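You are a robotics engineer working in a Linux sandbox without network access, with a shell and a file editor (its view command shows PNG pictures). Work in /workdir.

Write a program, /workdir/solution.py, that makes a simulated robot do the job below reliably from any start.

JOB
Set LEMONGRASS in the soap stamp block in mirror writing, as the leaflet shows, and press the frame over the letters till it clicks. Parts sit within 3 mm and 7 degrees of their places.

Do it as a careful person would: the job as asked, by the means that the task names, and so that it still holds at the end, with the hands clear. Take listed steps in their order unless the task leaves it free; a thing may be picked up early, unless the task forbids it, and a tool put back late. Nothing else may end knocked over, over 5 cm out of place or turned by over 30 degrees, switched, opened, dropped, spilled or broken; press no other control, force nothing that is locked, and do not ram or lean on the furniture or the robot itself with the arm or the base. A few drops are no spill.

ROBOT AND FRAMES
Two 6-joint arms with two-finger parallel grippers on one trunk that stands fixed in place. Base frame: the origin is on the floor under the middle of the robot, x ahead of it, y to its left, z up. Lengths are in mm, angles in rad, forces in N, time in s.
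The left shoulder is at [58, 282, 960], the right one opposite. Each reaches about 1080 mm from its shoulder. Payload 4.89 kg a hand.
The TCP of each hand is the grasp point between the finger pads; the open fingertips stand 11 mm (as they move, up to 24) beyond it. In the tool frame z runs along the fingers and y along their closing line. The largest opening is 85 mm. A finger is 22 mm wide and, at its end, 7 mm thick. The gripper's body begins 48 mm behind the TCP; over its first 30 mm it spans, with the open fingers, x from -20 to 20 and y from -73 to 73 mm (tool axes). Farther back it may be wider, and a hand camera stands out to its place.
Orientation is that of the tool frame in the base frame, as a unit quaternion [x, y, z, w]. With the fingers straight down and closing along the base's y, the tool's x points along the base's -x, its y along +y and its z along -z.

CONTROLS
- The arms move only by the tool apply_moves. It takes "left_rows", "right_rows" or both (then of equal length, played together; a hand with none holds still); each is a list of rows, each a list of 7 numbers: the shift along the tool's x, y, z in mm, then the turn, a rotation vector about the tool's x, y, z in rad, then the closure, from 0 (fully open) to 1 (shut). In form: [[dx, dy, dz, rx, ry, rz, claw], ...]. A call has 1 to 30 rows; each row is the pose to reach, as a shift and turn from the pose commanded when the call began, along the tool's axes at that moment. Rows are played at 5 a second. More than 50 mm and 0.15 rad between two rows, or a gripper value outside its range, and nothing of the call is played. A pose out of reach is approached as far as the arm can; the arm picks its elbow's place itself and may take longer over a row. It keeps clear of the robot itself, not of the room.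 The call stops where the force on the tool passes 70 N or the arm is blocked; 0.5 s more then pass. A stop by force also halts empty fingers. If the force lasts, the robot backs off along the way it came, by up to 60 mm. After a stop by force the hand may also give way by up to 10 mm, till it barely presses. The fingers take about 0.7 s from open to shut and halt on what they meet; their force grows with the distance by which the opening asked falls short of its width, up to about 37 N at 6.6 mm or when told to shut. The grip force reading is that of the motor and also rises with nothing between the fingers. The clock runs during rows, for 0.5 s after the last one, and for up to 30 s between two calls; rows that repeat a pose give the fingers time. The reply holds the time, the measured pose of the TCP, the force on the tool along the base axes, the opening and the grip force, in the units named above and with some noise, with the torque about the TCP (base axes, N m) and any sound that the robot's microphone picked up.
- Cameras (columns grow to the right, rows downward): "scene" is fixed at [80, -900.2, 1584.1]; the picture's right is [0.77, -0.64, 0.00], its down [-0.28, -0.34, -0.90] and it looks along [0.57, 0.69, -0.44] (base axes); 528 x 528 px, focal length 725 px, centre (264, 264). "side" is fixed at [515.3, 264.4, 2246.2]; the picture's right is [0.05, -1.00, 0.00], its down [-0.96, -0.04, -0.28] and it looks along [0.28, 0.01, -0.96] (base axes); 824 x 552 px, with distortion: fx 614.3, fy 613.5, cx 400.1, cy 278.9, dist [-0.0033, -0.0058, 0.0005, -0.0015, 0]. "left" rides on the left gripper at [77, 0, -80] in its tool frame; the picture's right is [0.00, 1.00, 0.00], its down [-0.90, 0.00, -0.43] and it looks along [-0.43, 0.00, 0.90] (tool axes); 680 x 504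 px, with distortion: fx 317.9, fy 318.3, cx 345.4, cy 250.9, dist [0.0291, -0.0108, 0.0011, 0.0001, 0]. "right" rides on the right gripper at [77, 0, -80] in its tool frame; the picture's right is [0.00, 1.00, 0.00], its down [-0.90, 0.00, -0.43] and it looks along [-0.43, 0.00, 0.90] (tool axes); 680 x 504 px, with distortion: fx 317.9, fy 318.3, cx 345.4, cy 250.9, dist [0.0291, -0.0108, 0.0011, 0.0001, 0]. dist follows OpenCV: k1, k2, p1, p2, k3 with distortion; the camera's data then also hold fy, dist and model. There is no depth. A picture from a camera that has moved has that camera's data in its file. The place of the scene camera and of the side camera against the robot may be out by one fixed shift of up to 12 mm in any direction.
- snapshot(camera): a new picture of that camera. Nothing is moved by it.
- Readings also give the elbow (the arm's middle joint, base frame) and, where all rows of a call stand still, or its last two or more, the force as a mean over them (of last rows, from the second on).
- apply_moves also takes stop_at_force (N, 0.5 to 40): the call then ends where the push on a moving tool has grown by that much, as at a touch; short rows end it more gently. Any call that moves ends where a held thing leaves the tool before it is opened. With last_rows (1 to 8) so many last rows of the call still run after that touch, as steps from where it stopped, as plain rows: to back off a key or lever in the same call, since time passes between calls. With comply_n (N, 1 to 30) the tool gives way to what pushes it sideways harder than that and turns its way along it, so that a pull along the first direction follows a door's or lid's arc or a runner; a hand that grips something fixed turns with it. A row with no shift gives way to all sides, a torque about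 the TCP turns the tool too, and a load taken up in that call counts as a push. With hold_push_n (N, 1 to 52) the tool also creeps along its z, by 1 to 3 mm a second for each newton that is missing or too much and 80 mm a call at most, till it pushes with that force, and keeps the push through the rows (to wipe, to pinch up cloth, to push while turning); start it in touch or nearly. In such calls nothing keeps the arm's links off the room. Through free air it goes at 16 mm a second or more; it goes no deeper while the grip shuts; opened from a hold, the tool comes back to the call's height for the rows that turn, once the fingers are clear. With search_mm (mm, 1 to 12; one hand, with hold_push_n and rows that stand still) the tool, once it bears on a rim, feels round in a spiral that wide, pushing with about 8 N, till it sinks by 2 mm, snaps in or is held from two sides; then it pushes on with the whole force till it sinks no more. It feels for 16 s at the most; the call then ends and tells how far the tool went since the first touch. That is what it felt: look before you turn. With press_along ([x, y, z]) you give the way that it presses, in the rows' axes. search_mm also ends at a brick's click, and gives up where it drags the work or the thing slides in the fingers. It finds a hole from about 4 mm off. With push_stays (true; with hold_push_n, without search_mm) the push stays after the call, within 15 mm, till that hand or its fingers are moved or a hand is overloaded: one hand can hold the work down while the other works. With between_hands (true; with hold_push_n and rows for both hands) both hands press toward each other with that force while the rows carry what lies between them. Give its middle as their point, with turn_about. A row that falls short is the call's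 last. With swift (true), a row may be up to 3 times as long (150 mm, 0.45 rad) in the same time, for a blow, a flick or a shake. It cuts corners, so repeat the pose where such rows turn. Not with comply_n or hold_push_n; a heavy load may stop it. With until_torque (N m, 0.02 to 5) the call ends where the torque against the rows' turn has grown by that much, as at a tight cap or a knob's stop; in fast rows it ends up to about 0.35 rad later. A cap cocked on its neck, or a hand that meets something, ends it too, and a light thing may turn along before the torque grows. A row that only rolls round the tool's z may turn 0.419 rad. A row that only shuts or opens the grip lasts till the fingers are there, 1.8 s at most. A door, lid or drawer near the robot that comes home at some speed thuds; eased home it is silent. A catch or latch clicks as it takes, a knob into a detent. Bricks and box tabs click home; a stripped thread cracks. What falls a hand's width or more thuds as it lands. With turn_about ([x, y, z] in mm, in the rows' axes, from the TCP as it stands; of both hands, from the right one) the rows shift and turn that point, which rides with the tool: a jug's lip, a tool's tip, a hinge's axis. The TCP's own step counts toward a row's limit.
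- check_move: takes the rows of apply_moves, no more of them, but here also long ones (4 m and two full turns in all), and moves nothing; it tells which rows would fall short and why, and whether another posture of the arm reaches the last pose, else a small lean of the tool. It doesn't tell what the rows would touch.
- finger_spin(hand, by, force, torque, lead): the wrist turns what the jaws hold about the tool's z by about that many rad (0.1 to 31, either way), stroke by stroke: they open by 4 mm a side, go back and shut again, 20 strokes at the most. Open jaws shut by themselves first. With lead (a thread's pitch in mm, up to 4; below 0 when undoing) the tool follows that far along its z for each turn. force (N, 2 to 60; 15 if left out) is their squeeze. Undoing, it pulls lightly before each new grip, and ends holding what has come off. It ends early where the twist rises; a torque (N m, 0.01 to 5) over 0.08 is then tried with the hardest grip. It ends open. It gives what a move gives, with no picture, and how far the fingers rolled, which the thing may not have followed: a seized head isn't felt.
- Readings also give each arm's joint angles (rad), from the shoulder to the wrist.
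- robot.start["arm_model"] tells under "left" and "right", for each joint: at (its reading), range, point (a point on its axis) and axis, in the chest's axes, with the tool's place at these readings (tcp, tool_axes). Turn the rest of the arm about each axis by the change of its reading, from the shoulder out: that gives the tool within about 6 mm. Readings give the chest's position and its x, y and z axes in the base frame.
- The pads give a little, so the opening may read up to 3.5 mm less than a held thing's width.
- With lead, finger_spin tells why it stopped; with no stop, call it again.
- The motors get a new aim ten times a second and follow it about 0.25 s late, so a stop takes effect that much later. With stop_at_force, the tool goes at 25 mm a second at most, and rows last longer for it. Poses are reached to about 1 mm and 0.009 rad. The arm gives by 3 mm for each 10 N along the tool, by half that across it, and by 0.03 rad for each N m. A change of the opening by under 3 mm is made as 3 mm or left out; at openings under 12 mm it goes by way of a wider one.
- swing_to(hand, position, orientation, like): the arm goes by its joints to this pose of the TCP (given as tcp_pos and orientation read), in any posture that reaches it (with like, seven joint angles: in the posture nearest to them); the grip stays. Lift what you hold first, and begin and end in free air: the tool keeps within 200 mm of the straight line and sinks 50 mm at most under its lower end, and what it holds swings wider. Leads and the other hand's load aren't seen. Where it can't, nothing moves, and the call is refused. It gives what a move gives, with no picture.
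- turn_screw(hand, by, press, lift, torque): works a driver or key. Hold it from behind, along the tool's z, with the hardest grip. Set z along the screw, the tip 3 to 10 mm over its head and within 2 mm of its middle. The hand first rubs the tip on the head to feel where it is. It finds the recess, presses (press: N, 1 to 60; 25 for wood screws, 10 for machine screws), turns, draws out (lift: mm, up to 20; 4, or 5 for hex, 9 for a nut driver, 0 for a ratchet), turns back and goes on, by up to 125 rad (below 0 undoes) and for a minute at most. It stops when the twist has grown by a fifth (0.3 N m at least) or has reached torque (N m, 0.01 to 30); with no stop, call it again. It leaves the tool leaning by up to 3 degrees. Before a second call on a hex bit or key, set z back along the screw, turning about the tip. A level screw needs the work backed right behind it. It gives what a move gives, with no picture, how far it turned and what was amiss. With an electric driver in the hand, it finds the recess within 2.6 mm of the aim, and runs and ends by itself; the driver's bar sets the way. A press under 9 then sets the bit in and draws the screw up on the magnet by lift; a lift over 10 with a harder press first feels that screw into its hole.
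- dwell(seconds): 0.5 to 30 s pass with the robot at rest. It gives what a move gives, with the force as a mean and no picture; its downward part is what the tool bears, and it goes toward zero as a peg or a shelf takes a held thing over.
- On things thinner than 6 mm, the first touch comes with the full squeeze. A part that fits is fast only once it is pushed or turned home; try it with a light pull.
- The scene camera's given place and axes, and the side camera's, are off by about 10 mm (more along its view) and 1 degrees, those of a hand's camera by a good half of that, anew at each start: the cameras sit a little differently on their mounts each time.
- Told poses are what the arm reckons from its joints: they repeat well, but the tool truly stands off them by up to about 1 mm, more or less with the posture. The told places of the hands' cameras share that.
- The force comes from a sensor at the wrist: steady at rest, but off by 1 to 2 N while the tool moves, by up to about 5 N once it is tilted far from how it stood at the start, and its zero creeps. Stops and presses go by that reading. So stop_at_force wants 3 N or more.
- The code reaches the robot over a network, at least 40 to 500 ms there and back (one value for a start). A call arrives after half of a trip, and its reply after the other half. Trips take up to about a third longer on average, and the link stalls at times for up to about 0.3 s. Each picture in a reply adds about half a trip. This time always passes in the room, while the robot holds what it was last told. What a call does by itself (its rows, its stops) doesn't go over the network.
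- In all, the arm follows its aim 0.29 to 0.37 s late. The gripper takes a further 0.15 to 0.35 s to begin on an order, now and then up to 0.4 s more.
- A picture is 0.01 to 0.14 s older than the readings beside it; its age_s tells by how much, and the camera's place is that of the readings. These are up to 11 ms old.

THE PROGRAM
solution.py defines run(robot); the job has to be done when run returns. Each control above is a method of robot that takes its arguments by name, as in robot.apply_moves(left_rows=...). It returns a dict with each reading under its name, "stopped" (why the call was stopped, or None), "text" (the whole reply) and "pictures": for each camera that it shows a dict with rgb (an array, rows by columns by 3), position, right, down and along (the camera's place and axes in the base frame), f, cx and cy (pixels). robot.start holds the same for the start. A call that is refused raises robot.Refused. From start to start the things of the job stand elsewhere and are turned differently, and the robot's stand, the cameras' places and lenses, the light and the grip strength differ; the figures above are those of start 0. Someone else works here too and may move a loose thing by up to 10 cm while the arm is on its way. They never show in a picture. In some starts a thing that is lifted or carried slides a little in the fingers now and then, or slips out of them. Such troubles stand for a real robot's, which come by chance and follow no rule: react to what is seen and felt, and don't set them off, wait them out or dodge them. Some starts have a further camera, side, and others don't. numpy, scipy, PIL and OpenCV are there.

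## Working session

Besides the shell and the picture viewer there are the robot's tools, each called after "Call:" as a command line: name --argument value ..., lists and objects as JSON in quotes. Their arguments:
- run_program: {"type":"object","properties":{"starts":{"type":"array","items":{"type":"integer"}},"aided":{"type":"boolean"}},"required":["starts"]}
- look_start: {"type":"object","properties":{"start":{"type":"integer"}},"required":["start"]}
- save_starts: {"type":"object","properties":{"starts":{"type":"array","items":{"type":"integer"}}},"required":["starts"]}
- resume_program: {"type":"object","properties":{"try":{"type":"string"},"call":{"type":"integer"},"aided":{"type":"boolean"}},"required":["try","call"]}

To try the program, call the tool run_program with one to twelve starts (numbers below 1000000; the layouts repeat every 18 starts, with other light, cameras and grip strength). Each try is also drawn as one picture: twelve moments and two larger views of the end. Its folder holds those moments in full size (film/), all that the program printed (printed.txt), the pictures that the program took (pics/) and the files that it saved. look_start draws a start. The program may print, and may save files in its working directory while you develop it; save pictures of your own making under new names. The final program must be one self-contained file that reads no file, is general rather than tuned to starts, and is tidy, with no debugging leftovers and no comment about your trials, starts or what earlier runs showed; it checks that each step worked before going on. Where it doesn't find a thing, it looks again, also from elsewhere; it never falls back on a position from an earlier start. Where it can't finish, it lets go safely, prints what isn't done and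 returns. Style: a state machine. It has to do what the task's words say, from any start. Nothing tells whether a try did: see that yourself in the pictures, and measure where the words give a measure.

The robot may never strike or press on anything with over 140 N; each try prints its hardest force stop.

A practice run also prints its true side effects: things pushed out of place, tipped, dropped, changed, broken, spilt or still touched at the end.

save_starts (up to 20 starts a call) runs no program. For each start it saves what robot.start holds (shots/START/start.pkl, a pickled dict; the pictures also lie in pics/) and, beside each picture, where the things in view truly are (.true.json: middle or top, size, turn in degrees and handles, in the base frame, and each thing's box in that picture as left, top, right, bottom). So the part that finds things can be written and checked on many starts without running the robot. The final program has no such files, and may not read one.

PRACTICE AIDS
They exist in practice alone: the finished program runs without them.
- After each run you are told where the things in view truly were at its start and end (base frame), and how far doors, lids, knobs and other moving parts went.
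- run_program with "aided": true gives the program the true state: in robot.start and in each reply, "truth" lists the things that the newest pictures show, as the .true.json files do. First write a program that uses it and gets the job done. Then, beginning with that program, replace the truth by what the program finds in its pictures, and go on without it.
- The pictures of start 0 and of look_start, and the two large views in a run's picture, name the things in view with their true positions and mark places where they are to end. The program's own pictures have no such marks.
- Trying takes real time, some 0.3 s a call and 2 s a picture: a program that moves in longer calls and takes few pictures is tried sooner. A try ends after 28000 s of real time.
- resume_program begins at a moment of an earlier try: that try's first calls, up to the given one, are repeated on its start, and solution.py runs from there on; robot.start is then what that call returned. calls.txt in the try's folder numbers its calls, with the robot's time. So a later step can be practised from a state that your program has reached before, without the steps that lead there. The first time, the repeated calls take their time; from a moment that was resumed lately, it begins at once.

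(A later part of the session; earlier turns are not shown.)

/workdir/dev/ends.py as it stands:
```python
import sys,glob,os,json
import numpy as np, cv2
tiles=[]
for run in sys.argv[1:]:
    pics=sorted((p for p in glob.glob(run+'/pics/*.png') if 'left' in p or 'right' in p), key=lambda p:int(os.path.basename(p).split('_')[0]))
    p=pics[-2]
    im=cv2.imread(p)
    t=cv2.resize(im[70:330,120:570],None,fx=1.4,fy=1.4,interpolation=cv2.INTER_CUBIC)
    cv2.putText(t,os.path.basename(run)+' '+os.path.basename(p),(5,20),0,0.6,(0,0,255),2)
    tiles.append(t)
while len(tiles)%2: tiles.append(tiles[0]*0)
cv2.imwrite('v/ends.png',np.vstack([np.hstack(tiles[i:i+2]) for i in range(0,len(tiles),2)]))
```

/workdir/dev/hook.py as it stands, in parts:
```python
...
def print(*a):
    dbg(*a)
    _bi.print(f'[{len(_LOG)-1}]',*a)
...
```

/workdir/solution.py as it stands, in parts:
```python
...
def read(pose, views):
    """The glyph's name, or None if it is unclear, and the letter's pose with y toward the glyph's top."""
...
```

Call:
run_program --starts '[6012,6015,6018,6021,6024,6027]'

```text
start 6012: the program ran to its end; ended at 1221 s after 548 calls; force stops 0; side effects: none; picture: runs/028_start6012/film.png
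truly, at the start (base frame, mm): soap stamp block middle [793.0, -6.0, 910.0], turned -87.0 degrees; letter l middle [876.0, -292.0, 907.0], turned 180.0 degrees; letter e middle [807.0, 224.0, 924.0], turned 94.0 degrees; letter m middle [766.0, 136.0, 911.0], turned 104.0 degrees; letter o middle [810.0, 179.0, 924.0], turned -86.0 degrees; letter n middle [773.0, -309.0, 907.0], turned -57.0 degrees; letter g middle [652.0, -90.0, 911.0], turned 79.0 degrees; letter r middle [748.0, 265.0, 924.0], turned -86.0 degrees; letter a middle [752.0, -150.0, 924.0], turned -90.0 degrees; letter s middle [751.0, 220.0, 924.0], turned -86.0 degrees; letter s middle [808.0, -195.0, 924.0], turned -90.0 degrees; stamp frame middle [694.0, 22.0, 910.0], turned -98.0 degrees; brown letter holder middle [779.0, 222.0, 909.0], turned -86.0 degrees; letter t middle [803.0, 269.0, 924.0], turned -86.0 degrees; narrow white tray middle [694.0, 22.0, 903.0], turned -98.0 degrees; letter p middle [752.0, -240.0, 924.0], turned -90.0 degrees
truly, at the end (base frame, mm): soap stamp block middle [793.0, -6.0, 910.0], turned -87.0 degrees; letter l middle [797.0, -78.0, 926.0], turned -87.0 degrees; letter e middle [796.0, -62.0, 926.0], turned -87.0 degrees; letter m middle [796.0, -46.0, 926.0], turned -87.0 degrees; letter o middle [795.0, -30.0, 926.0], turned -87.0 degrees; letter n middle [793.0, -14.0, 926.0], turned -87.0 degrees; letter g middle [792.0, 2.0, 926.0], turned -87.0 degrees; letter r middle [792.0, 18.0, 926.0], turned -87.0 degrees; letter a middle [791.0, 34.0, 926.0], turned -87.0 degrees; letter s middle [789.0, 66.0, 926.0], turned -87.0 degrees; letter s middle [790.0, 50.0, 926.0], turned -87.0 degrees; stamp frame middle [793.0, -6.0, 927.0], turned -87.0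 degrees
PICK_LETTER: the letter is no longer where it was
Done: LEMONGRASS is set and the frame has clicked home.

start 6015: the program ran to its end; ended at 921 s after 411 calls; force stops 0; side effects: none; picture: runs/028_start6015/film.png
truly, at the start (base frame, mm): soap stamp block middle [831.0, -106.0, 910.0], turned -96.0 degrees; letter l middle [792.0, -313.0, 924.0], turned -93.0 degrees; letter e middle [896.0, 202.0, 911.0], turned 98.0 degrees; letter m middle [820.0, 18.0, 911.0], turned -14.0 degrees; letter o middle [854.0, 71.0, 924.0], turned -89.0 degrees; letter n middle [845.0, -361.0, 924.0], turned -93.0 degrees; letter g middle [850.0, -271.0, 924.0], turned 87.0 degrees; letter r middle [797.0, 160.0, 924.0], turned -90.0 degrees; letter a middle [794.0, -268.0, 924.0], turned -93.0 degrees; letter s middle [797.0, 115.0, 924.0], turned -90.0 degrees; letter s middle [847.0, -316.0, 924.0], turned -93.0 degrees; stamp frame middle [729.0, -85.0, 910.0], turned -85.0 degrees; narrow white tray middle [729.0, -85.0, 903.0], turned -85.0 degrees; letter p middle [789.0, -358.0, 924.0], turned -93.0 degrees; beige letter holder middle [819.0, -314.0, 909.0], turned -93.0 degrees; brown letter holder middle [825.0, 115.0, 909.0], turned -89.0 degrees
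truly, at the end (base frame, mm): soap stamp block middle [832.0, -105.0, 910.0], turned -96.0 degrees; letter l middle [824.0, -176.0, 926.0], turned -96.0 degrees; letter e middle [826.0, -161.0, 926.0], turned -97.0 degrees; letter m middle [827.0, -145.0, 926.0], turned -96.0 degrees; letter o middle [829.0, -129.0, 926.0], turned -96.0 degrees; letter n middle [831.0, -113.0, 926.0], turned -96.0 degrees; letter g middle [833.0, -97.0, 926.0], turned -97.0 degrees; letter r middle [835.0, -81.0, 926.0], turned -97.0 degrees; letter a middle [836.0, -65.0, 926.0], turned -97.0 degrees; letter s middle [838.0, -49.0, 926.0], turned -96.0 degrees; letter s middle [840.0, -33.0, 926.0], turned -97.0 degrees; stamp frame middle [832.0, -105.0, 927.0], turned -97.0 degrees
SEAT_LETTER: the letter is not seen in its socket
Done: LEMONGRASS is set and the frame has clicked home.

start 6018: the program ran to its end; ended at 746 s after 358 calls; force stops 0; side effects: none; picture: runs/028_start6018/film.png
truly, at the start (base frame, mm): soap stamp block middle [783.0, 18.0, 910.0], turned 83.0 degrees; letter l middle [764.0, -107.0, 907.0], turned -147.0 degrees; letter e middle [808.0, 215.0, 924.0], turned 90.0 degrees; letter m middle [752.0, 170.0, 924.0], turned -90.0 degrees; letter o middle [808.0, 170.0, 924.0], turned -90.0 degrees; letter n middle [795.0, -240.0, 924.0], turned -81.0 degrees; letter g middle [781.0, -151.0, 924.0], turned 99.0 degrees; letter r middle [697.0, 324.0, 911.0], turned 34.0 degrees; letter a middle [725.0, -160.0, 924.0], turned -81.0 degrees; letter s middle [752.0, 215.0, 924.0], turned -90.0 degrees; letter s middle [788.0, -196.0, 924.0], turned -81.0 degrees; stamp frame middle [660.0, 9.0, 910.0], turned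 -90.0 degrees; letter p middle [740.0, -249.0, 924.0], turned -81.0 degrees; narrow white tray middle [660.0, 9.0, 903.0], turned -90.0 degrees; beige letter holder middle [760.0, -200.0, 909.0], turned -81.0 degrees; brown letter holder middle [780.0, 215.0, 909.0], turned -90.0 degrees
truly, at the end (base frame, mm): soap stamp block middle [783.0, 18.0, 910.0], turned 83.0 degrees; letter l middle [791.0, 89.0, 926.0], turned 83.0 degrees; letter e middle [789.0, 73.0, 926.0], turned 83.0 degrees; letter m middle [787.0, 57.0, 926.0], turned 83.0 degrees; letter o middle [785.0, 41.0, 926.0], turned 84.0 degrees; letter n middle [784.0, 26.0, 926.0], turned 84.0 degrees; letter g middle [782.0, 9.0, 926.0], turned 83.0 degrees; letter r middle [780.0, -6.0, 926.0], turned 83.0 degrees; letter a middle [778.0, -22.0, 926.0], turned 84.0 degrees; letter s middle [774.0, -54.0, 926.0], turned 83.0 degrees; letter s middle [776.0, -38.0, 926.0], turned 83.0 degrees; stamp frame middle [783.0, 18.0, 927.0], turned -97.0 degrees
Done: LEMONGRASS is set and the frame has clicked home.

start 6021: the program ran to its end; ended at 986 s after 505 calls; force stops 0; side effects: none; picture: runs/028_start6021/film.png
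truly, at the start (base frame, mm): soap stamp block middle [749.0, -85.0, 910.0], turned -87.0 degrees; letter l middle [692.0, -281.0, 924.0], turned -90.0 degrees; letter e middle [758.0, 115.0, 924.0], turned 90.0 degrees; letter m middle [674.0, 225.0, 907.0], turned -132.0 degrees; letter o middle [758.0, 70.0, 924.0], turned -90.0 degrees; letter n middle [818.0, -352.0, 907.0], turned 43.0 degrees; letter g middle [748.0, -236.0, 924.0], turned 90.0 degrees; letter r middle [777.0, 228.0, 907.0], turned -109.0 degrees; letter a middle [692.0, -236.0, 924.0], turned -90.0 degrees; letter s middle [702.0, 115.0, 924.0], turned -90.0 degrees; letter s middle [748.0, -281.0, 924.0], turned -90.0 degrees; stamp frame middle [617.0, -29.0, 910.0], turned -90.0 degrees; letter p middle [692.0, -326.0, 924.0], turned -90.0 degrees; beige letter holder middle [720.0, -281.0, 909.0], turned -90.0 degrees; narrow white tray middle [617.0, -29.0, 903.0], turned -90.0 degrees; brown letter holder middle [730.0, 115.0, 909.0], turned -90.0 degrees
truly, at the end (base frame, mm): soap stamp block middle [749.0, -85.0, 910.0], turned -87.0 degrees; letter l middle [753.0, -158.0, 926.0], turned -87.0 degrees; letter e middle [752.0, -142.0, 926.0], turned -87.0 degrees; letter m middle [751.0, -126.0, 926.0], turned -87.0 degrees; letter o middle [750.0, -109.0, 926.0], turned -87.0 degrees; letter n middle [749.0, -93.0, 926.0], turned 93.0 degrees; letter g middle [749.0, -78.0, 926.0], turned -87.0 degrees; letter r middle [748.0, -62.0, 926.0], turned -87.0 degrees; letter a middle [747.0, -45.0, 926.0], turned -87.0 degrees; letter s middle [746.0, -29.0, 926.0], turned -87.0 degrees; letter s middle [745.0, -14.0, 926.0], turned -87.0 degrees; stamp frame middle [749.0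, -85.0, 927.0], turned -87.0 degrees; letter p middle [693.0, -326.0, 924.0], turned -90.0 degrees
SEAT_LETTER: the right arm did not get where it was sent: stopped in row 20 (right hand): the held thing left the tool; the commanded pose is now the measured one
Done: LEMONGRASS is set and the frame has clicked home.

start 6024: the program ran to its end; ended at 1254 s after 553 calls; force stops 0; side effects: none; picture: runs/028_start6024/film.png
truly, at the start (base frame, mm): soap stamp block middle [837.0, -53.0, 910.0], turned -82.0 degrees; letter l middle [802.0, -245.0, 924.0], turned -90.0 degrees; letter e middle [765.0, 194.0, 911.0], turned 177.0 degrees; letter m middle [802.0, 120.0, 924.0], turned -90.0 degrees; letter o middle [858.0, 120.0, 924.0], turned -90.0 degrees; letter n middle [858.0, -290.0, 924.0], turned -90.0 degrees; letter g middle [733.0, -232.0, 907.0], turned -146.0 degrees; letter r middle [876.0, 272.0, 907.0], turned 52.0 degrees; letter a middle [802.0, -200.0, 924.0], turned -90.0 degrees; letter s middle [850.0, 68.0, 907.0], turned -135.0 degrees; letter s middle [866.0, -400.0, 911.0], turned -22.0 degrees; stamp frame middle [735.0, -37.0, 910.0], turned -88.0 degrees; brown letter holder middle [830.0, 165.0, 909.0], turned -90.0 degrees; narrow white tray middle [735.0, -37.0, 903.0], turned -88.0 degrees; letter t middle [858.0, 210.0, 924.0], turned -90.0 degrees; letter p middle [802.0, -290.0, 924.0], turned -90.0 degrees
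truly, at the end (base frame, mm): soap stamp block middle [837.0, -53.0, 910.0], turned -82.0 degrees; letter l middle [846.0, -125.0, 926.0], turned -83.0 degrees; letter e middle [844.0, -108.0, 926.0], turned -82.0 degrees; letter m middle [842.0, -93.0, 926.0], turned -82.0 degrees; letter o middle [840.0, -77.0, 926.0], turned -83.0 degrees; letter n middle [838.0, -61.0, 926.0], turned -83.0 degrees; letter g middle [835.0, -45.0, 926.0], turned -83.0 degrees; letter r middle [833.0, -29.0, 926.0], turned -82.0 degrees; letter a middle [832.0, -13.0, 926.0], turned -83.0 degrees; letter s middle [829.0, 2.0, 926.0], turned -82.0 degrees; letter s middle [827.0, 18.0, 926.0], turned -82.0 degrees; stamp frame middle [837.0, -53.0, 927.0], turned -83.0 degrees
PICK_LETTER: the left arm did not get where it was sent: stopped in row 7 (left hand): the held thing left the tool; the commanded pose is now the measured one
Done: LEMONGRASS is set and the frame has clicked home.

start 6027: the program ran to its end; ended at 1136 s after 527 calls; force stops 0; side effects: none; picture: runs/028_start6027/film.png
truly, at the start (base frame, mm): soap stamp block middle [800.0, 10.0, 910.0], turned -90.0 degrees; letter l middle [817.0, -105.0, 914.0], turned -180.0 degrees; letter e middle [845.0, 287.0, 914.0], turned -168.0 degrees; letter m middle [673.0, 244.0, 907.0], turned -176.0 degrees; letter o middle [808.0, 170.0, 924.0], turned -90.0 degrees; letter n middle [717.0, -303.0, 907.0], turned 120.0 degrees; letter g middle [808.0, -150.0, 924.0], turned 90.0 degrees; letter r middle [752.0, 260.0, 924.0], turned -90.0 degrees; letter a middle [752.0, -150.0, 924.0], turned -90.0 degrees; letter s middle [733.0, 136.0, 914.0], turned -92.0 degrees; letter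 s middle [683.0, -204.0, 911.0], turned -92.0 degrees; stamp frame middle [685.0, 10.0, 910.0], turned -90.0 degrees; letter p middle [752.0, -240.0, 924.0], turned -90.0 degrees; beige letter holder middle [780.0, -195.0, 909.0], turned -90.0 degrees; narrow white tray middle [685.0, 10.0, 903.0], turned -90.0 degrees; brown letter holder middle [780.0, 215.0, 909.0], turned -90.0 degrees
truly, at the end (base frame, mm): soap stamp block middle [800.0, 10.0, 910.0], turned -90.0 degrees; letter l middle [800.0, -62.0, 926.0], turned -90.0 degrees; letter e middle [800.0, -46.0, 926.0], turned -90.0 degrees; letter m middle [800.0, -30.0, 926.0], turned -90.0 degrees; letter o middle [800.0, -14.0, 926.0], turned -90.0 degrees; letter n middle [800.0, 2.0, 926.0], turned -90.0 degrees; letter g middle [800.0, 18.0, 926.0], turned -90.0 degrees; letter r middle [800.0, 34.0, 926.0], turned -90.0 degrees; letter a middle [800.0, 50.0, 926.0], turned -90.0 degrees; letter s middle [800.0, 66.0, 926.0], turned -89.0 degrees; letter s middle [800.0, 82.0, 926.0], turned 90.0 degrees; stamp frame middle [800.0, 10.0, 927.0], turned -90.0 degrees
PICK_LETTER: the fingers did not close on the part
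Done: LEMONGRASS is set and the frame has clicked home.
```

Call:
run_program --starts '[6013,6014,6017,6020,6023,6025]'

```text
start 6013: the program ran to its end; ended at 1118 s after 559 calls; force stops 0; side effects: none; picture: runs/029_start6013/film.png
truly, at the start (base frame, mm): soap stamp block middle [784.0, -49.0, 910.0], turned -99.0 degrees; letter l middle [748.0, -240.0, 924.0], turned -91.0 degrees; letter e middle [679.0, 183.0, 907.0], turned -33.0 degrees; letter m middle [752.0, 120.0, 924.0], turned -90.0 degrees; letter o middle [808.0, 120.0, 924.0], turned -90.0 degrees; letter n middle [803.0, -286.0, 924.0], turned -91.0 degrees; letter g middle [805.0, -196.0, 924.0], turned 89.0 degrees; letter r middle [722.0, 287.0, 907.0], turned -35.0 degrees; letter a middle [784.0, -354.0, 907.0], turned -23.0 degrees; letter s middle [752.0, 165.0, 924.0], turned -90.0 degrees; letter s middle [804.0, -241.0, 924.0], turned -91.0 degrees; stamp frame middle [664.0, -16.0, 910.0], turned -89.0 degrees; letter p middle [747.0, -285.0, 924.0], turned -91.0 degrees; beige letter holder middle [776.0, -241.0, 909.0], turned -91.0 degrees; narrow white tray middle [664.0, -16.0, 903.0], turned -89.0 degrees; brown letter holder middle [780.0, 165.0, 909.0], turned -90.0 degrees
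truly, at the end (base frame, mm): soap stamp block middle [784.0, -49.0, 910.0], turned -99.0 degrees; letter l middle [772.0, -120.0, 926.0], turned -99.0 degrees; letter e middle [775.0, -104.0, 926.0], turned -100.0 degrees; letter m middle [777.0, -88.0, 926.0], turned -99.0 degrees; letter o middle [780.0, -72.0, 926.0], turned -99.0 degrees; letter n middle [782.0, -56.0, 926.0], turned -100.0 degrees; letter g middle [785.0, -41.0, 926.0], turned -99.0 degrees; letter r middle [787.0, -25.0, 926.0], turned -99.0 degrees; letter a middle [790.0, -9.0, 926.0], turned -99.0 degrees; letter s middle [793.0, 6.0, 926.0], turned -99.0 degrees; letter s middle [795.0, 22.0, 926.0], turned 81.0 degrees; stamp frame middle [784.0, -49.0, 927.0], turned -99.0 degrees
SET_DOWN: the right arm did not get where it was sent: stopped in row 7 (right hand): the held thing left the tool; the commanded pose is now the measured one
SEAT_LETTER: the right arm did not get where it was sent: stopped in row 6 (right hand): the held thing left the tool; the commanded pose is now the measured one
Done: LEMONGRASS is set and the frame has clicked home.

start 6014: the program ran to its end; ended at 831 s after 407 calls; force stops 0; side effects: none; picture: runs/029_start6014/film.png
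truly, at the start (base frame, mm): soap stamp block middle [732.0, -40.0, 910.0], turned -91.0 degrees; letter l middle [642.0, -350.0, 911.0], turned -46.0 degrees; letter e middle [758.0, 165.0, 924.0], turned 90.0 degrees; letter m middle [702.0, 120.0, 924.0], turned -90.0 degrees; letter o middle [733.0, 84.0, 914.0], turned 90.0 degrees; letter n middle [759.0, -351.0, 907.0], turned -117.0 degrees; letter g middle [758.0, -200.0, 924.0], turned 90.0 degrees; letter r middle [702.0, 210.0, 924.0], turned -90.0 degrees; letter a middle [631.0, -188.0, 907.0], turned -108.0 degrees; letter s middle [750.0, 291.0, 907.0], turned 20.0 degrees; letter s middle [758.0, -245.0, 924.0], turned -90.0 degrees; stamp frame middle [613.0, -5.0, 910.0], turned -84.0 degrees; letter p middle [702.0, -290.0, 924.0], turned -90.0 degrees; narrow white tray middle [613.0, -5.0, 903.0], turned -84.0 degrees; beige letter holder middle [730.0, -245.0, 909.0], turned -90.0 degrees; soap stamp leaflet middle [901.0, -46.0, 1033.0], turned -92.0 degrees
truly, at the end (base frame, mm): soap stamp block middle [732.0, -40.0, 910.0], turned -91.0 degrees; letter l middle [731.0, -112.0, 926.0], turned -91.0 degrees; letter e middle [731.0, -96.0, 926.0], turned -91.0 degrees; letter m middle [731.0, -80.0, 926.0], turned -91.0 degrees; letter o middle [732.0, -64.0, 926.0], turned 88.0 degrees; letter n middle [732.0, -48.0, 926.0], turned 89.0 degrees; letter g middle [733.0, -32.0, 926.0], turned -91.0 degrees; letter r middle [733.0, -16.0, 926.0], turned -91.0 degrees; letter a middle [733.0, 0.0, 926.0], turned -91.0 degrees; letter s middle [734.0, 32.0, 926.0], turned 89.0 degrees; letter s middle [734.0, 16.0, 926.0], turned -91.0 degrees; stamp frame middle [732.0, -40.0, 927.0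], turned -91.0 degrees; letter p middle [702.0, -290.0, 924.0], turned -90.0 degrees
Done: LEMONGRASS is set and the frame has clicked home.

start 6017: the program ran to its end; ended at 903 s after 409 calls; force stops 0; side effects: none; picture: runs/029_start6017/film.png
truly, at the start (base frame, mm): soap stamp block middle [837.0, -101.0, 910.0], turned -98.0 degrees; letter l middle [875.0, -400.0, 907.0], turned 86.0 degrees; letter e middle [843.0, 117.0, 924.0], turned 84.0 degrees; letter m middle [783.0, 77.0, 924.0], turned -96.0 degrees; letter o middle [839.0, 72.0, 924.0], turned -96.0 degrees; letter n middle [858.0, -340.0, 924.0], turned -90.0 degrees; letter g middle [858.0, -250.0, 924.0], turned 90.0 degrees; letter r middle [792.0, 167.0, 924.0], turned -96.0 degrees; letter a middle [802.0, -250.0, 924.0], turned -90.0 degrees; letter s middle [870.0, 237.0, 907.0], turned -7.0 degrees; letter s middle [729.0, -353.0, 907.0], turned 28.0 degrees; stamp frame middle [723.0, -82.0, 910.0], turned -84.0 degrees; brown letter holder middle [815.0, 119.0, 909.0], turned -96.0 degrees; letter t middle [847.0, 162.0, 924.0], turned -96.0 degrees; narrow white tray middle [723.0, -82.0, 903.0], turned -84.0 degrees
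truly, at the end (base frame, mm): soap stamp block middle [837.0, -101.0, 910.0], turned -98.0 degrees; letter l middle [827.0, -172.0, 926.0], turned -98.0 degrees; letter e middle [829.0, -157.0, 926.0], turned -98.0 degrees; letter m middle [832.0, -140.0, 926.0], turned -98.0 degrees; letter o middle [834.0, -125.0, 926.0], turned -98.0 degrees; letter n middle [836.0, -109.0, 926.0], turned -98.0 degrees; letter g middle [838.0, -93.0, 926.0], turned -98.0 degrees; letter r middle [841.0, -77.0, 926.0], turned -98.0 degrees; letter a middle [843.0, -61.0, 926.0], turned -98.0 degrees; letter s middle [848.0, -30.0, 926.0], turned 82.0 degrees; letter s middle [845.0, -46.0, 926.0], turned -98.0 degrees; stamp frame middle [837.0, -101.0, 927.0], turned -98.0 degrees
Done: LEMONGRASS is set and the frame has clicked home.

start 6020: the program ran to its end; ended at 598 s after 307 calls; force stops 0; side effects: none; picture: runs/029_start6020/film.png
truly, at the start (base frame, mm): soap stamp block middle [677.0, 28.0, 910.0], turned -91.0 degrees; letter l middle [728.0, -310.0, 907.0], turned -108.0 degrees; letter e middle [708.0, 215.0, 924.0], turned 90.0 degrees; letter m middle [652.0, 170.0, 924.0], turned -90.0 degrees; letter o middle [708.0, 170.0, 924.0], turned -90.0 degrees; letter n middle [703.0, -238.0, 924.0], turned -85.0 degrees; letter g middle [695.0, -149.0, 924.0], turned 95.0 degrees; letter r middle [652.0, 260.0, 924.0], turned -90.0 degrees; letter a middle [640.0, -154.0, 924.0], turned -85.0 degrees; letter s middle [652.0, 215.0, 924.0], turned -90.0 degrees; letter s middle [699.0, -194.0, 924.0], turned -85.0 degrees; stamp frame middle [565.0, 43.0, 910.0], turned -85.0 degrees; letter t middle [708.0, 260.0, 924.0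], turned -90.0 degrees; brown letter holder middle [680.0, 215.0, 909.0], turned -90.0 degrees; narrow white tray middle [565.0, 43.0, 903.0], turned -85.0 degrees; letter p middle [647.0, -243.0, 924.0], turned -85.0 degrees
truly, at the end (base frame, mm): soap stamp block middle [677.0, 28.0, 910.0], turned -91.0 degrees; letter l middle [676.0, -44.0, 926.0], turned -91.0 degrees; letter e middle [676.0, -29.0, 926.0], turned -91.0 degrees; letter m middle [676.0, -13.0, 926.0], turned -91.0 degrees; letter o middle [676.0, 3.0, 926.0], turned -91.0 degrees; letter n middle [677.0, 20.0, 926.0], turned -91.0 degrees; letter g middle [677.0, 36.0, 926.0], turned -91.0 degrees; letter r middle [677.0, 52.0, 926.0], turned -91.0 degrees; letter a middle [677.0, 68.0, 926.0], turned -91.0 degrees; letter s middle [678.0, 100.0, 926.0], turned -91.0 degrees; letter s middle [678.0, 84.0, 926.0], turned -91.0 degrees; stamp frame middle [677.0, 28.0, 927.0], turned -91.0 degrees; letter p middle [647.0, -243.0, 924.0], turned -85.0 degrees
Done: LEMONGRASS is set and the frame has clicked home.

start 6023: the program ran to its end; ended at 953 s after 469 calls; force stops 0; side effects: none; picture: runs/029_start6023/film.png
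truly, at the start (base frame, mm): soap stamp block middle [850.0, 10.0, 910.0], turned -90.0 degrees; letter l middle [802.0, -195.0, 924.0], turned -90.0 degrees; letter e middle [797.0, 136.0, 914.0], turned -90.0 degrees; letter m middle [765.0, 137.0, 914.0], turned 74.0 degrees; letter o middle [728.0, 221.0, 907.0], turned 121.0 degrees; letter n middle [805.0, -91.0, 907.0], turned 37.0 degrees; letter g middle [858.0, -150.0, 924.0], turned 90.0 degrees; letter r middle [802.0, 260.0, 924.0], turned -90.0 degrees; letter a middle [814.0, -315.0, 907.0], turned -129.0 degrees; letter s middle [802.0, 215.0, 924.0], turned -90.0 degrees; letter s middle [855.0, -109.0, 911.0], turned 36.0 degrees; stamp frame middle [718.0, -12.0, 910.0], turned -91.0 degrees; brown letter holder middle [830.0, 215.0, 909.0], turned -90.0 degrees; narrow white tray middle [718.0, -12.0, 903.0], turned -91.0 degrees
truly, at the end (base frame, mm): soap stamp block middle [850.0, 10.0, 910.0], turned -90.0 degrees; letter l middle [850.0, -62.0, 926.0], turned -90.0 degrees; letter e middle [850.0, -46.0, 926.0], turned -90.0 degrees; letter m middle [850.0, -31.0, 926.0], turned -90.0 degrees; letter o middle [850.0, -14.0, 926.0], turned -90.0 degrees; letter n middle [850.0, 1.0, 926.0], turned 90.0 degrees; letter g middle [850.0, 18.0, 926.0], turned -90.0 degrees; letter r middle [850.0, 34.0, 926.0], turned -90.0 degrees; letter a middle [850.0, 50.0, 926.0], turned -90.0 degrees; letter s middle [850.0, 66.0, 926.0], turned -90.0 degrees; letter s middle [850.0, 82.0, 926.0], turned -90.0 degrees; stamp frame middle [850.0, 10.0, 927.0], turned -90.0 degrees
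Done: LEMONGRASS is set and the frame has clicked home.

start 6025: the program ran to its end; ended at 794 s after 395 calls; force stops 0; side effects: none; picture: runs/029_start6025/film.png
truly, at the start (base frame, mm): soap stamp block middle [694.0, -34.0, 910.0], turned -96.0 degrees; letter l middle [672.0, -363.0, 907.0], turned 101.0 degrees; letter e middle [590.0, 150.0, 907.0], turned 62.0 degrees; letter m middle [659.0, 270.0, 907.0], turned 72.0 degrees; letter o middle [708.0, 120.0, 924.0], turned -90.0 degrees; letter n middle [754.0, -356.0, 907.0], turned -70.0 degrees; letter g middle [708.0, -200.0, 924.0], turned 90.0 degrees; letter r middle [652.0, 210.0, 924.0], turned -90.0 degrees; letter a middle [652.0, -200.0, 924.0], turned -90.0 degrees; letter s middle [652.0, 165.0, 924.0], turned -90.0 degrees; letter s middle [708.0, -245.0, 924.0], turned -90.0 degrees; stamp frame middle [592.0, -40.0, 910.0], turned -83.0 degrees; narrow white tray middle [592.0, -40.0, 903.0], turned -83.0 degrees; letter p middle [652.0, -290.0, 924.0], turned -90.0 degrees; beige letter holder middle [680.0, -245.0, 909.0], turned -90.0 degrees; brown letter holder middle [680.0, 165.0, 909.0], turned -90.0 degrees
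truly, at the end (base frame, mm): soap stamp block middle [694.0, -34.0, 910.0], turned -96.0 degrees; letter l middle [687.0, -105.0, 926.0], turned -96.0 degrees; letter e middle [688.0, -89.0, 926.0], turned -96.0 degrees; letter m middle [690.0, -73.0, 926.0], turned -96.0 degrees; letter o middle [692.0, -57.0, 926.0], turned -96.0 degrees; letter n middle [693.0, -42.0, 926.0], turned 84.0 degrees; letter g middle [695.0, -26.0, 926.0], turned -96.0 degrees; letter r middle [697.0, -10.0, 926.0], turned -96.0 degrees; letter a middle [698.0, 6.0, 926.0], turned -96.0 degrees; letter s middle [701.0, 38.0, 926.0], turned -96.0 degrees; letter s middle [700.0, 22.0, 926.0], turned -96.0 degrees; stamp frame middle [694.0, -34.0, 927.0], turned -96.0 degrees; letter p middle [652.0, -290.0, 924.0], turned -90.0 degrees
Done: LEMONGRASS is set and the frame has clicked home.
```

```bash
cd /workdir; for d in runs/028_* runs/029_*; do cmp -s solution.py $d/solution.py && echo -n "same " || echo -n "DIFF:$d "; done; echo
python - <<'E'
import numpy as np
# true end poses as reported: block, ten letters in row order, frame (x, y, degrees)
T={6012:"793 -6 -87|797 -78 -87|796 -62 -87|796 -46 -87|795 -30 -87|793 -14 -87|792 2 -87|792 18 -87|791 34 -87|790 50 -87|789 66 -87|793 -6 -87",
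6015:"832 -105 -96|824 -176 -96|826 -161 -97|827 -145 -96|829 -129 -96|831 -113 -96|833 -97 -97|835 -81 -97|836 -65 -97|838 -49 -96|840 -33 -97|832 -105 -97",
6018:"783 18 83|791 89 83|789 73 83|787 57 83|785 41 84|784 26 84|782 9 83|780 -6 83|778 -22 84|776 -38 83|774 -54 83|783 18 -97",
6021:"749 -85 -87|753 -158 -87|752 -142 -87|751 -126 -87|750 -109 -87|749 -93 93|749 -78 -87|748 -62 -87|747 -45 -87|746 -29 -87|745 -14 -87|749 -85 -87",
6024:"837 -53 -82|846 -125 -83|844 -108 -82|842 -93 -82|840 -77 -83|838 -61 -83|835 -45 -83|833 -29 -82|832 -13 -83|829 2 -82|827 18 -82|837 -53 -83",
6027:"800 10 -90|800 -62 -90|800 -46 -90|800 -30 -90|800 -14 -90|800 2 -90|800 18 -90|800 34 -90|800 50 -90|800 66 -89|800 82 90|800 10 -90",
6013:"784 -49 -99|772 -120 -99|775 -104 -100|777 -88 -99|780 -72 -99|782 -56 -100|785 -41 -99|787 -25 -99|790 -9 -99|793 6 -99|795 22 81|784 -49 -99",
6014:"732 -40 -91|731 -112 -91|731 -96 -91|731 -80 -91|732 -64 88|732 -48 89|733 -32 -91|733 -16 -91|733 0 -91|734 16 -91|734 32 89|732 -40 -91",
6017:"837 -101 -98|827 -172 -98|829 -157 -98|832 -140 -98|834 -125 -98|836 -109 -98|838 -93 -98|841 -77 -98|843 -61 -98|845 -46 -98|848 -30 82|837 -101 -98",
6020:"677 28 -91|676 -44 -91|676 -29 -91|676 -13 -91|676 3 -91|677 20 -91|677 36 -91|677 52 -91|677 68 -91|678 84 -91|678 100 -91|677 28 -91",
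6023:"850 10 -90|850 -62 -90|850 -46 -90|850 -31 -90|850 -14 -90|850 1 90|850 18 -90|850 34 -90|850 50 -90|850 66 -90|850 82 -90|850 10 -90",
6025:"694 -34 -96|687 -105 -96|688 -89 -96|690 -73 -96|692 -57 -96|693 -42 84|695 -26 -96|697 -10 -96|698 6 -96|700 22 -96|701 38 -96|694 -34 -96"}
for s,t in T.items():
    P=np.array([r.split() for r in t.split('|')],float);b=P[0];u=np.array([np.cos(np.radians(b[2])),np.sin(np.radians(b[2]))])
    want=b[:2]+np.r_[16*(4.5-np.arange(10)),0][:,None]*u
    per=np.array([180 if c in 'NOSF' else 360 for c in 'LEMONGRASSF'])
    print(s,'worst mm',np.linalg.norm(P[1:,:2]-want,axis=1).max().round(1),'worst deg',abs((P[1:,2]-b[2]+per/2)%per-per/2).max())
E
grep -H -v "^Done" runs/028_*/printed.txt runs/029_*/printed.txt | sed 's#runs/##; s#/printed.txt##; s/did not get.*hand)//' | cut -c1-100
python dev/ends.py runs/028_* runs/029_*; python -c "
import cv2
im=cv2.imread('v/ends.png');cv2.imwrite('v/ends.png',cv2.resize(im,None,fx=.62,fy=.62,interpolation=cv2.INTER_AREA))"
```

```text
same same same same same same same same same same same same 
6012 worst mm 0.9 worst deg 0.0
6015 worst mm 0.8 worst deg 1.0
6018 worst mm 1.2 worst deg 1.0
6021 worst mm 1.1 worst deg 0.0
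6024 worst mm 1.2 worst deg 1.0
6027 worst mm 0.0 worst deg 1.0
6013 worst mm 1.2 worst deg 1.0
6014 worst mm 1.0 worst deg 1.0
6017 worst mm 1.0 worst deg 0.0
6020 worst mm 1.2 worst deg 0.0
6023 worst mm 1.0 worst deg 0.0
6025 worst mm 1.0 worst deg 0.0
028_start6012:PICK_LETTER: the letter is no longer where it was
028_start6015:SEAT_LETTER: the letter is not seen in its socket
028_start6021:SEAT_LETTER: the right arm : the held thing left the tool; the commanded pose is now t
028_start6024:PICK_LETTER: the left arm : the held thing left the tool; the commanded pose is now th
028_start6027:PICK_LETTER: the fingers did not close on the part
029_start6013:SET_DOWN: the right arm : the held thing left the tool; the commanded pose is now the 
029_start6013:SEAT_LETTER: the right arm : the held thing left the tool; the commanded pose is now t
```

View /workdir/v/ends.png

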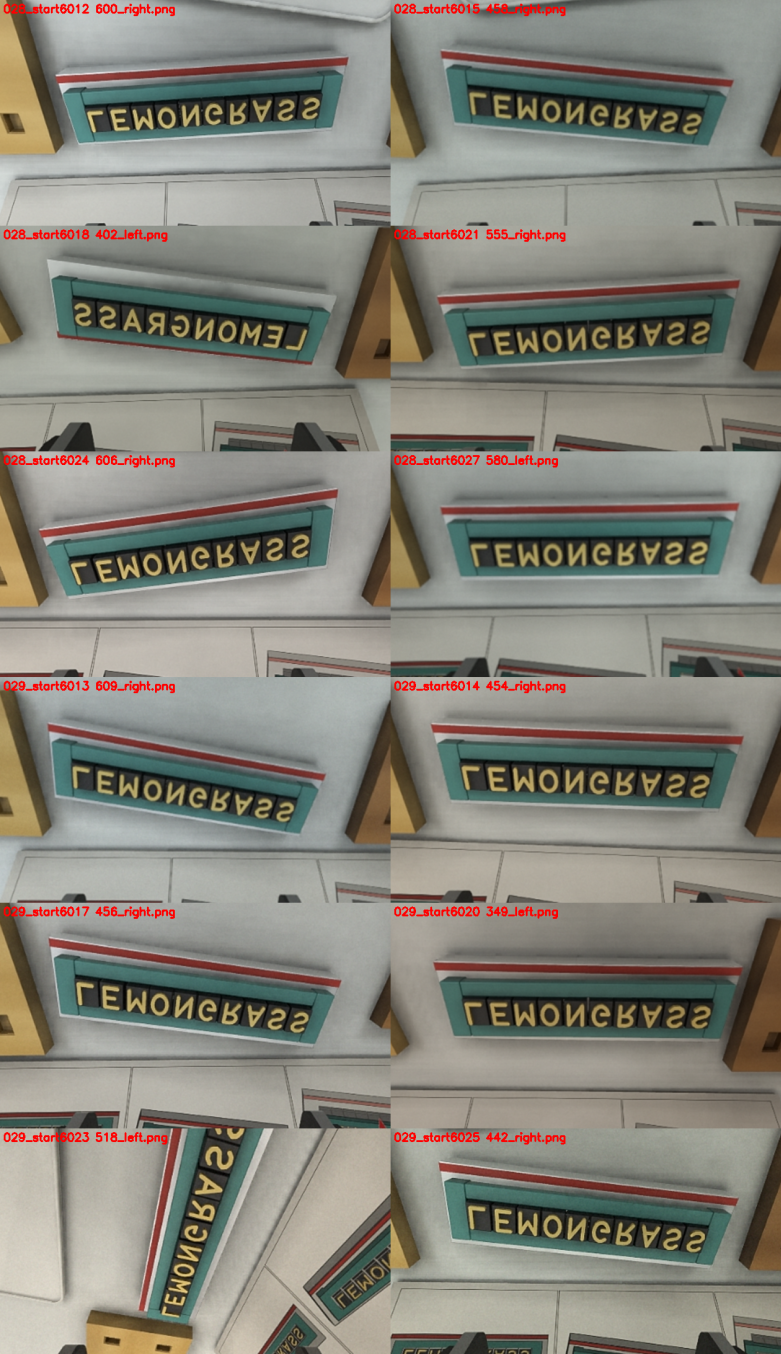

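```bash
cd /workdir && ls -l solution.py && python3 -c "import ast;t=ast.parse(open('solution.py').read());print('parses; run defined:',any(getattr(n,'name','')=='run' for n in t.body))" && grep -nE "open\(|np\.load|imread|imwrite|pickle|truth|dbg" solution.py; md5sum solution.py; find . -name 'solution.py' -not -path './solution.py' | sort | tail -n 4 | xargs -r md5sum
```

```text
-rw-r--r-- 1 agent agent 84669 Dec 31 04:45 solution.py
parses; run defined: True
fce0bdc6bba6c77efb8431084d94b56d  solution.py
fce0bdc6bba6c77efb8431084d94b56d  ./runs/029_start6017/solution.py
fce0bdc6bba6c77efb8431084d94b56d  ./runs/029_start6020/solution.py
fce0bdc6bba6c77efb8431084d94b56d  ./runs/029_start6023/solution.py
fce0bdc6bba6c77efb8431084d94b56d  ./runs/029_start6025/solution.py
```

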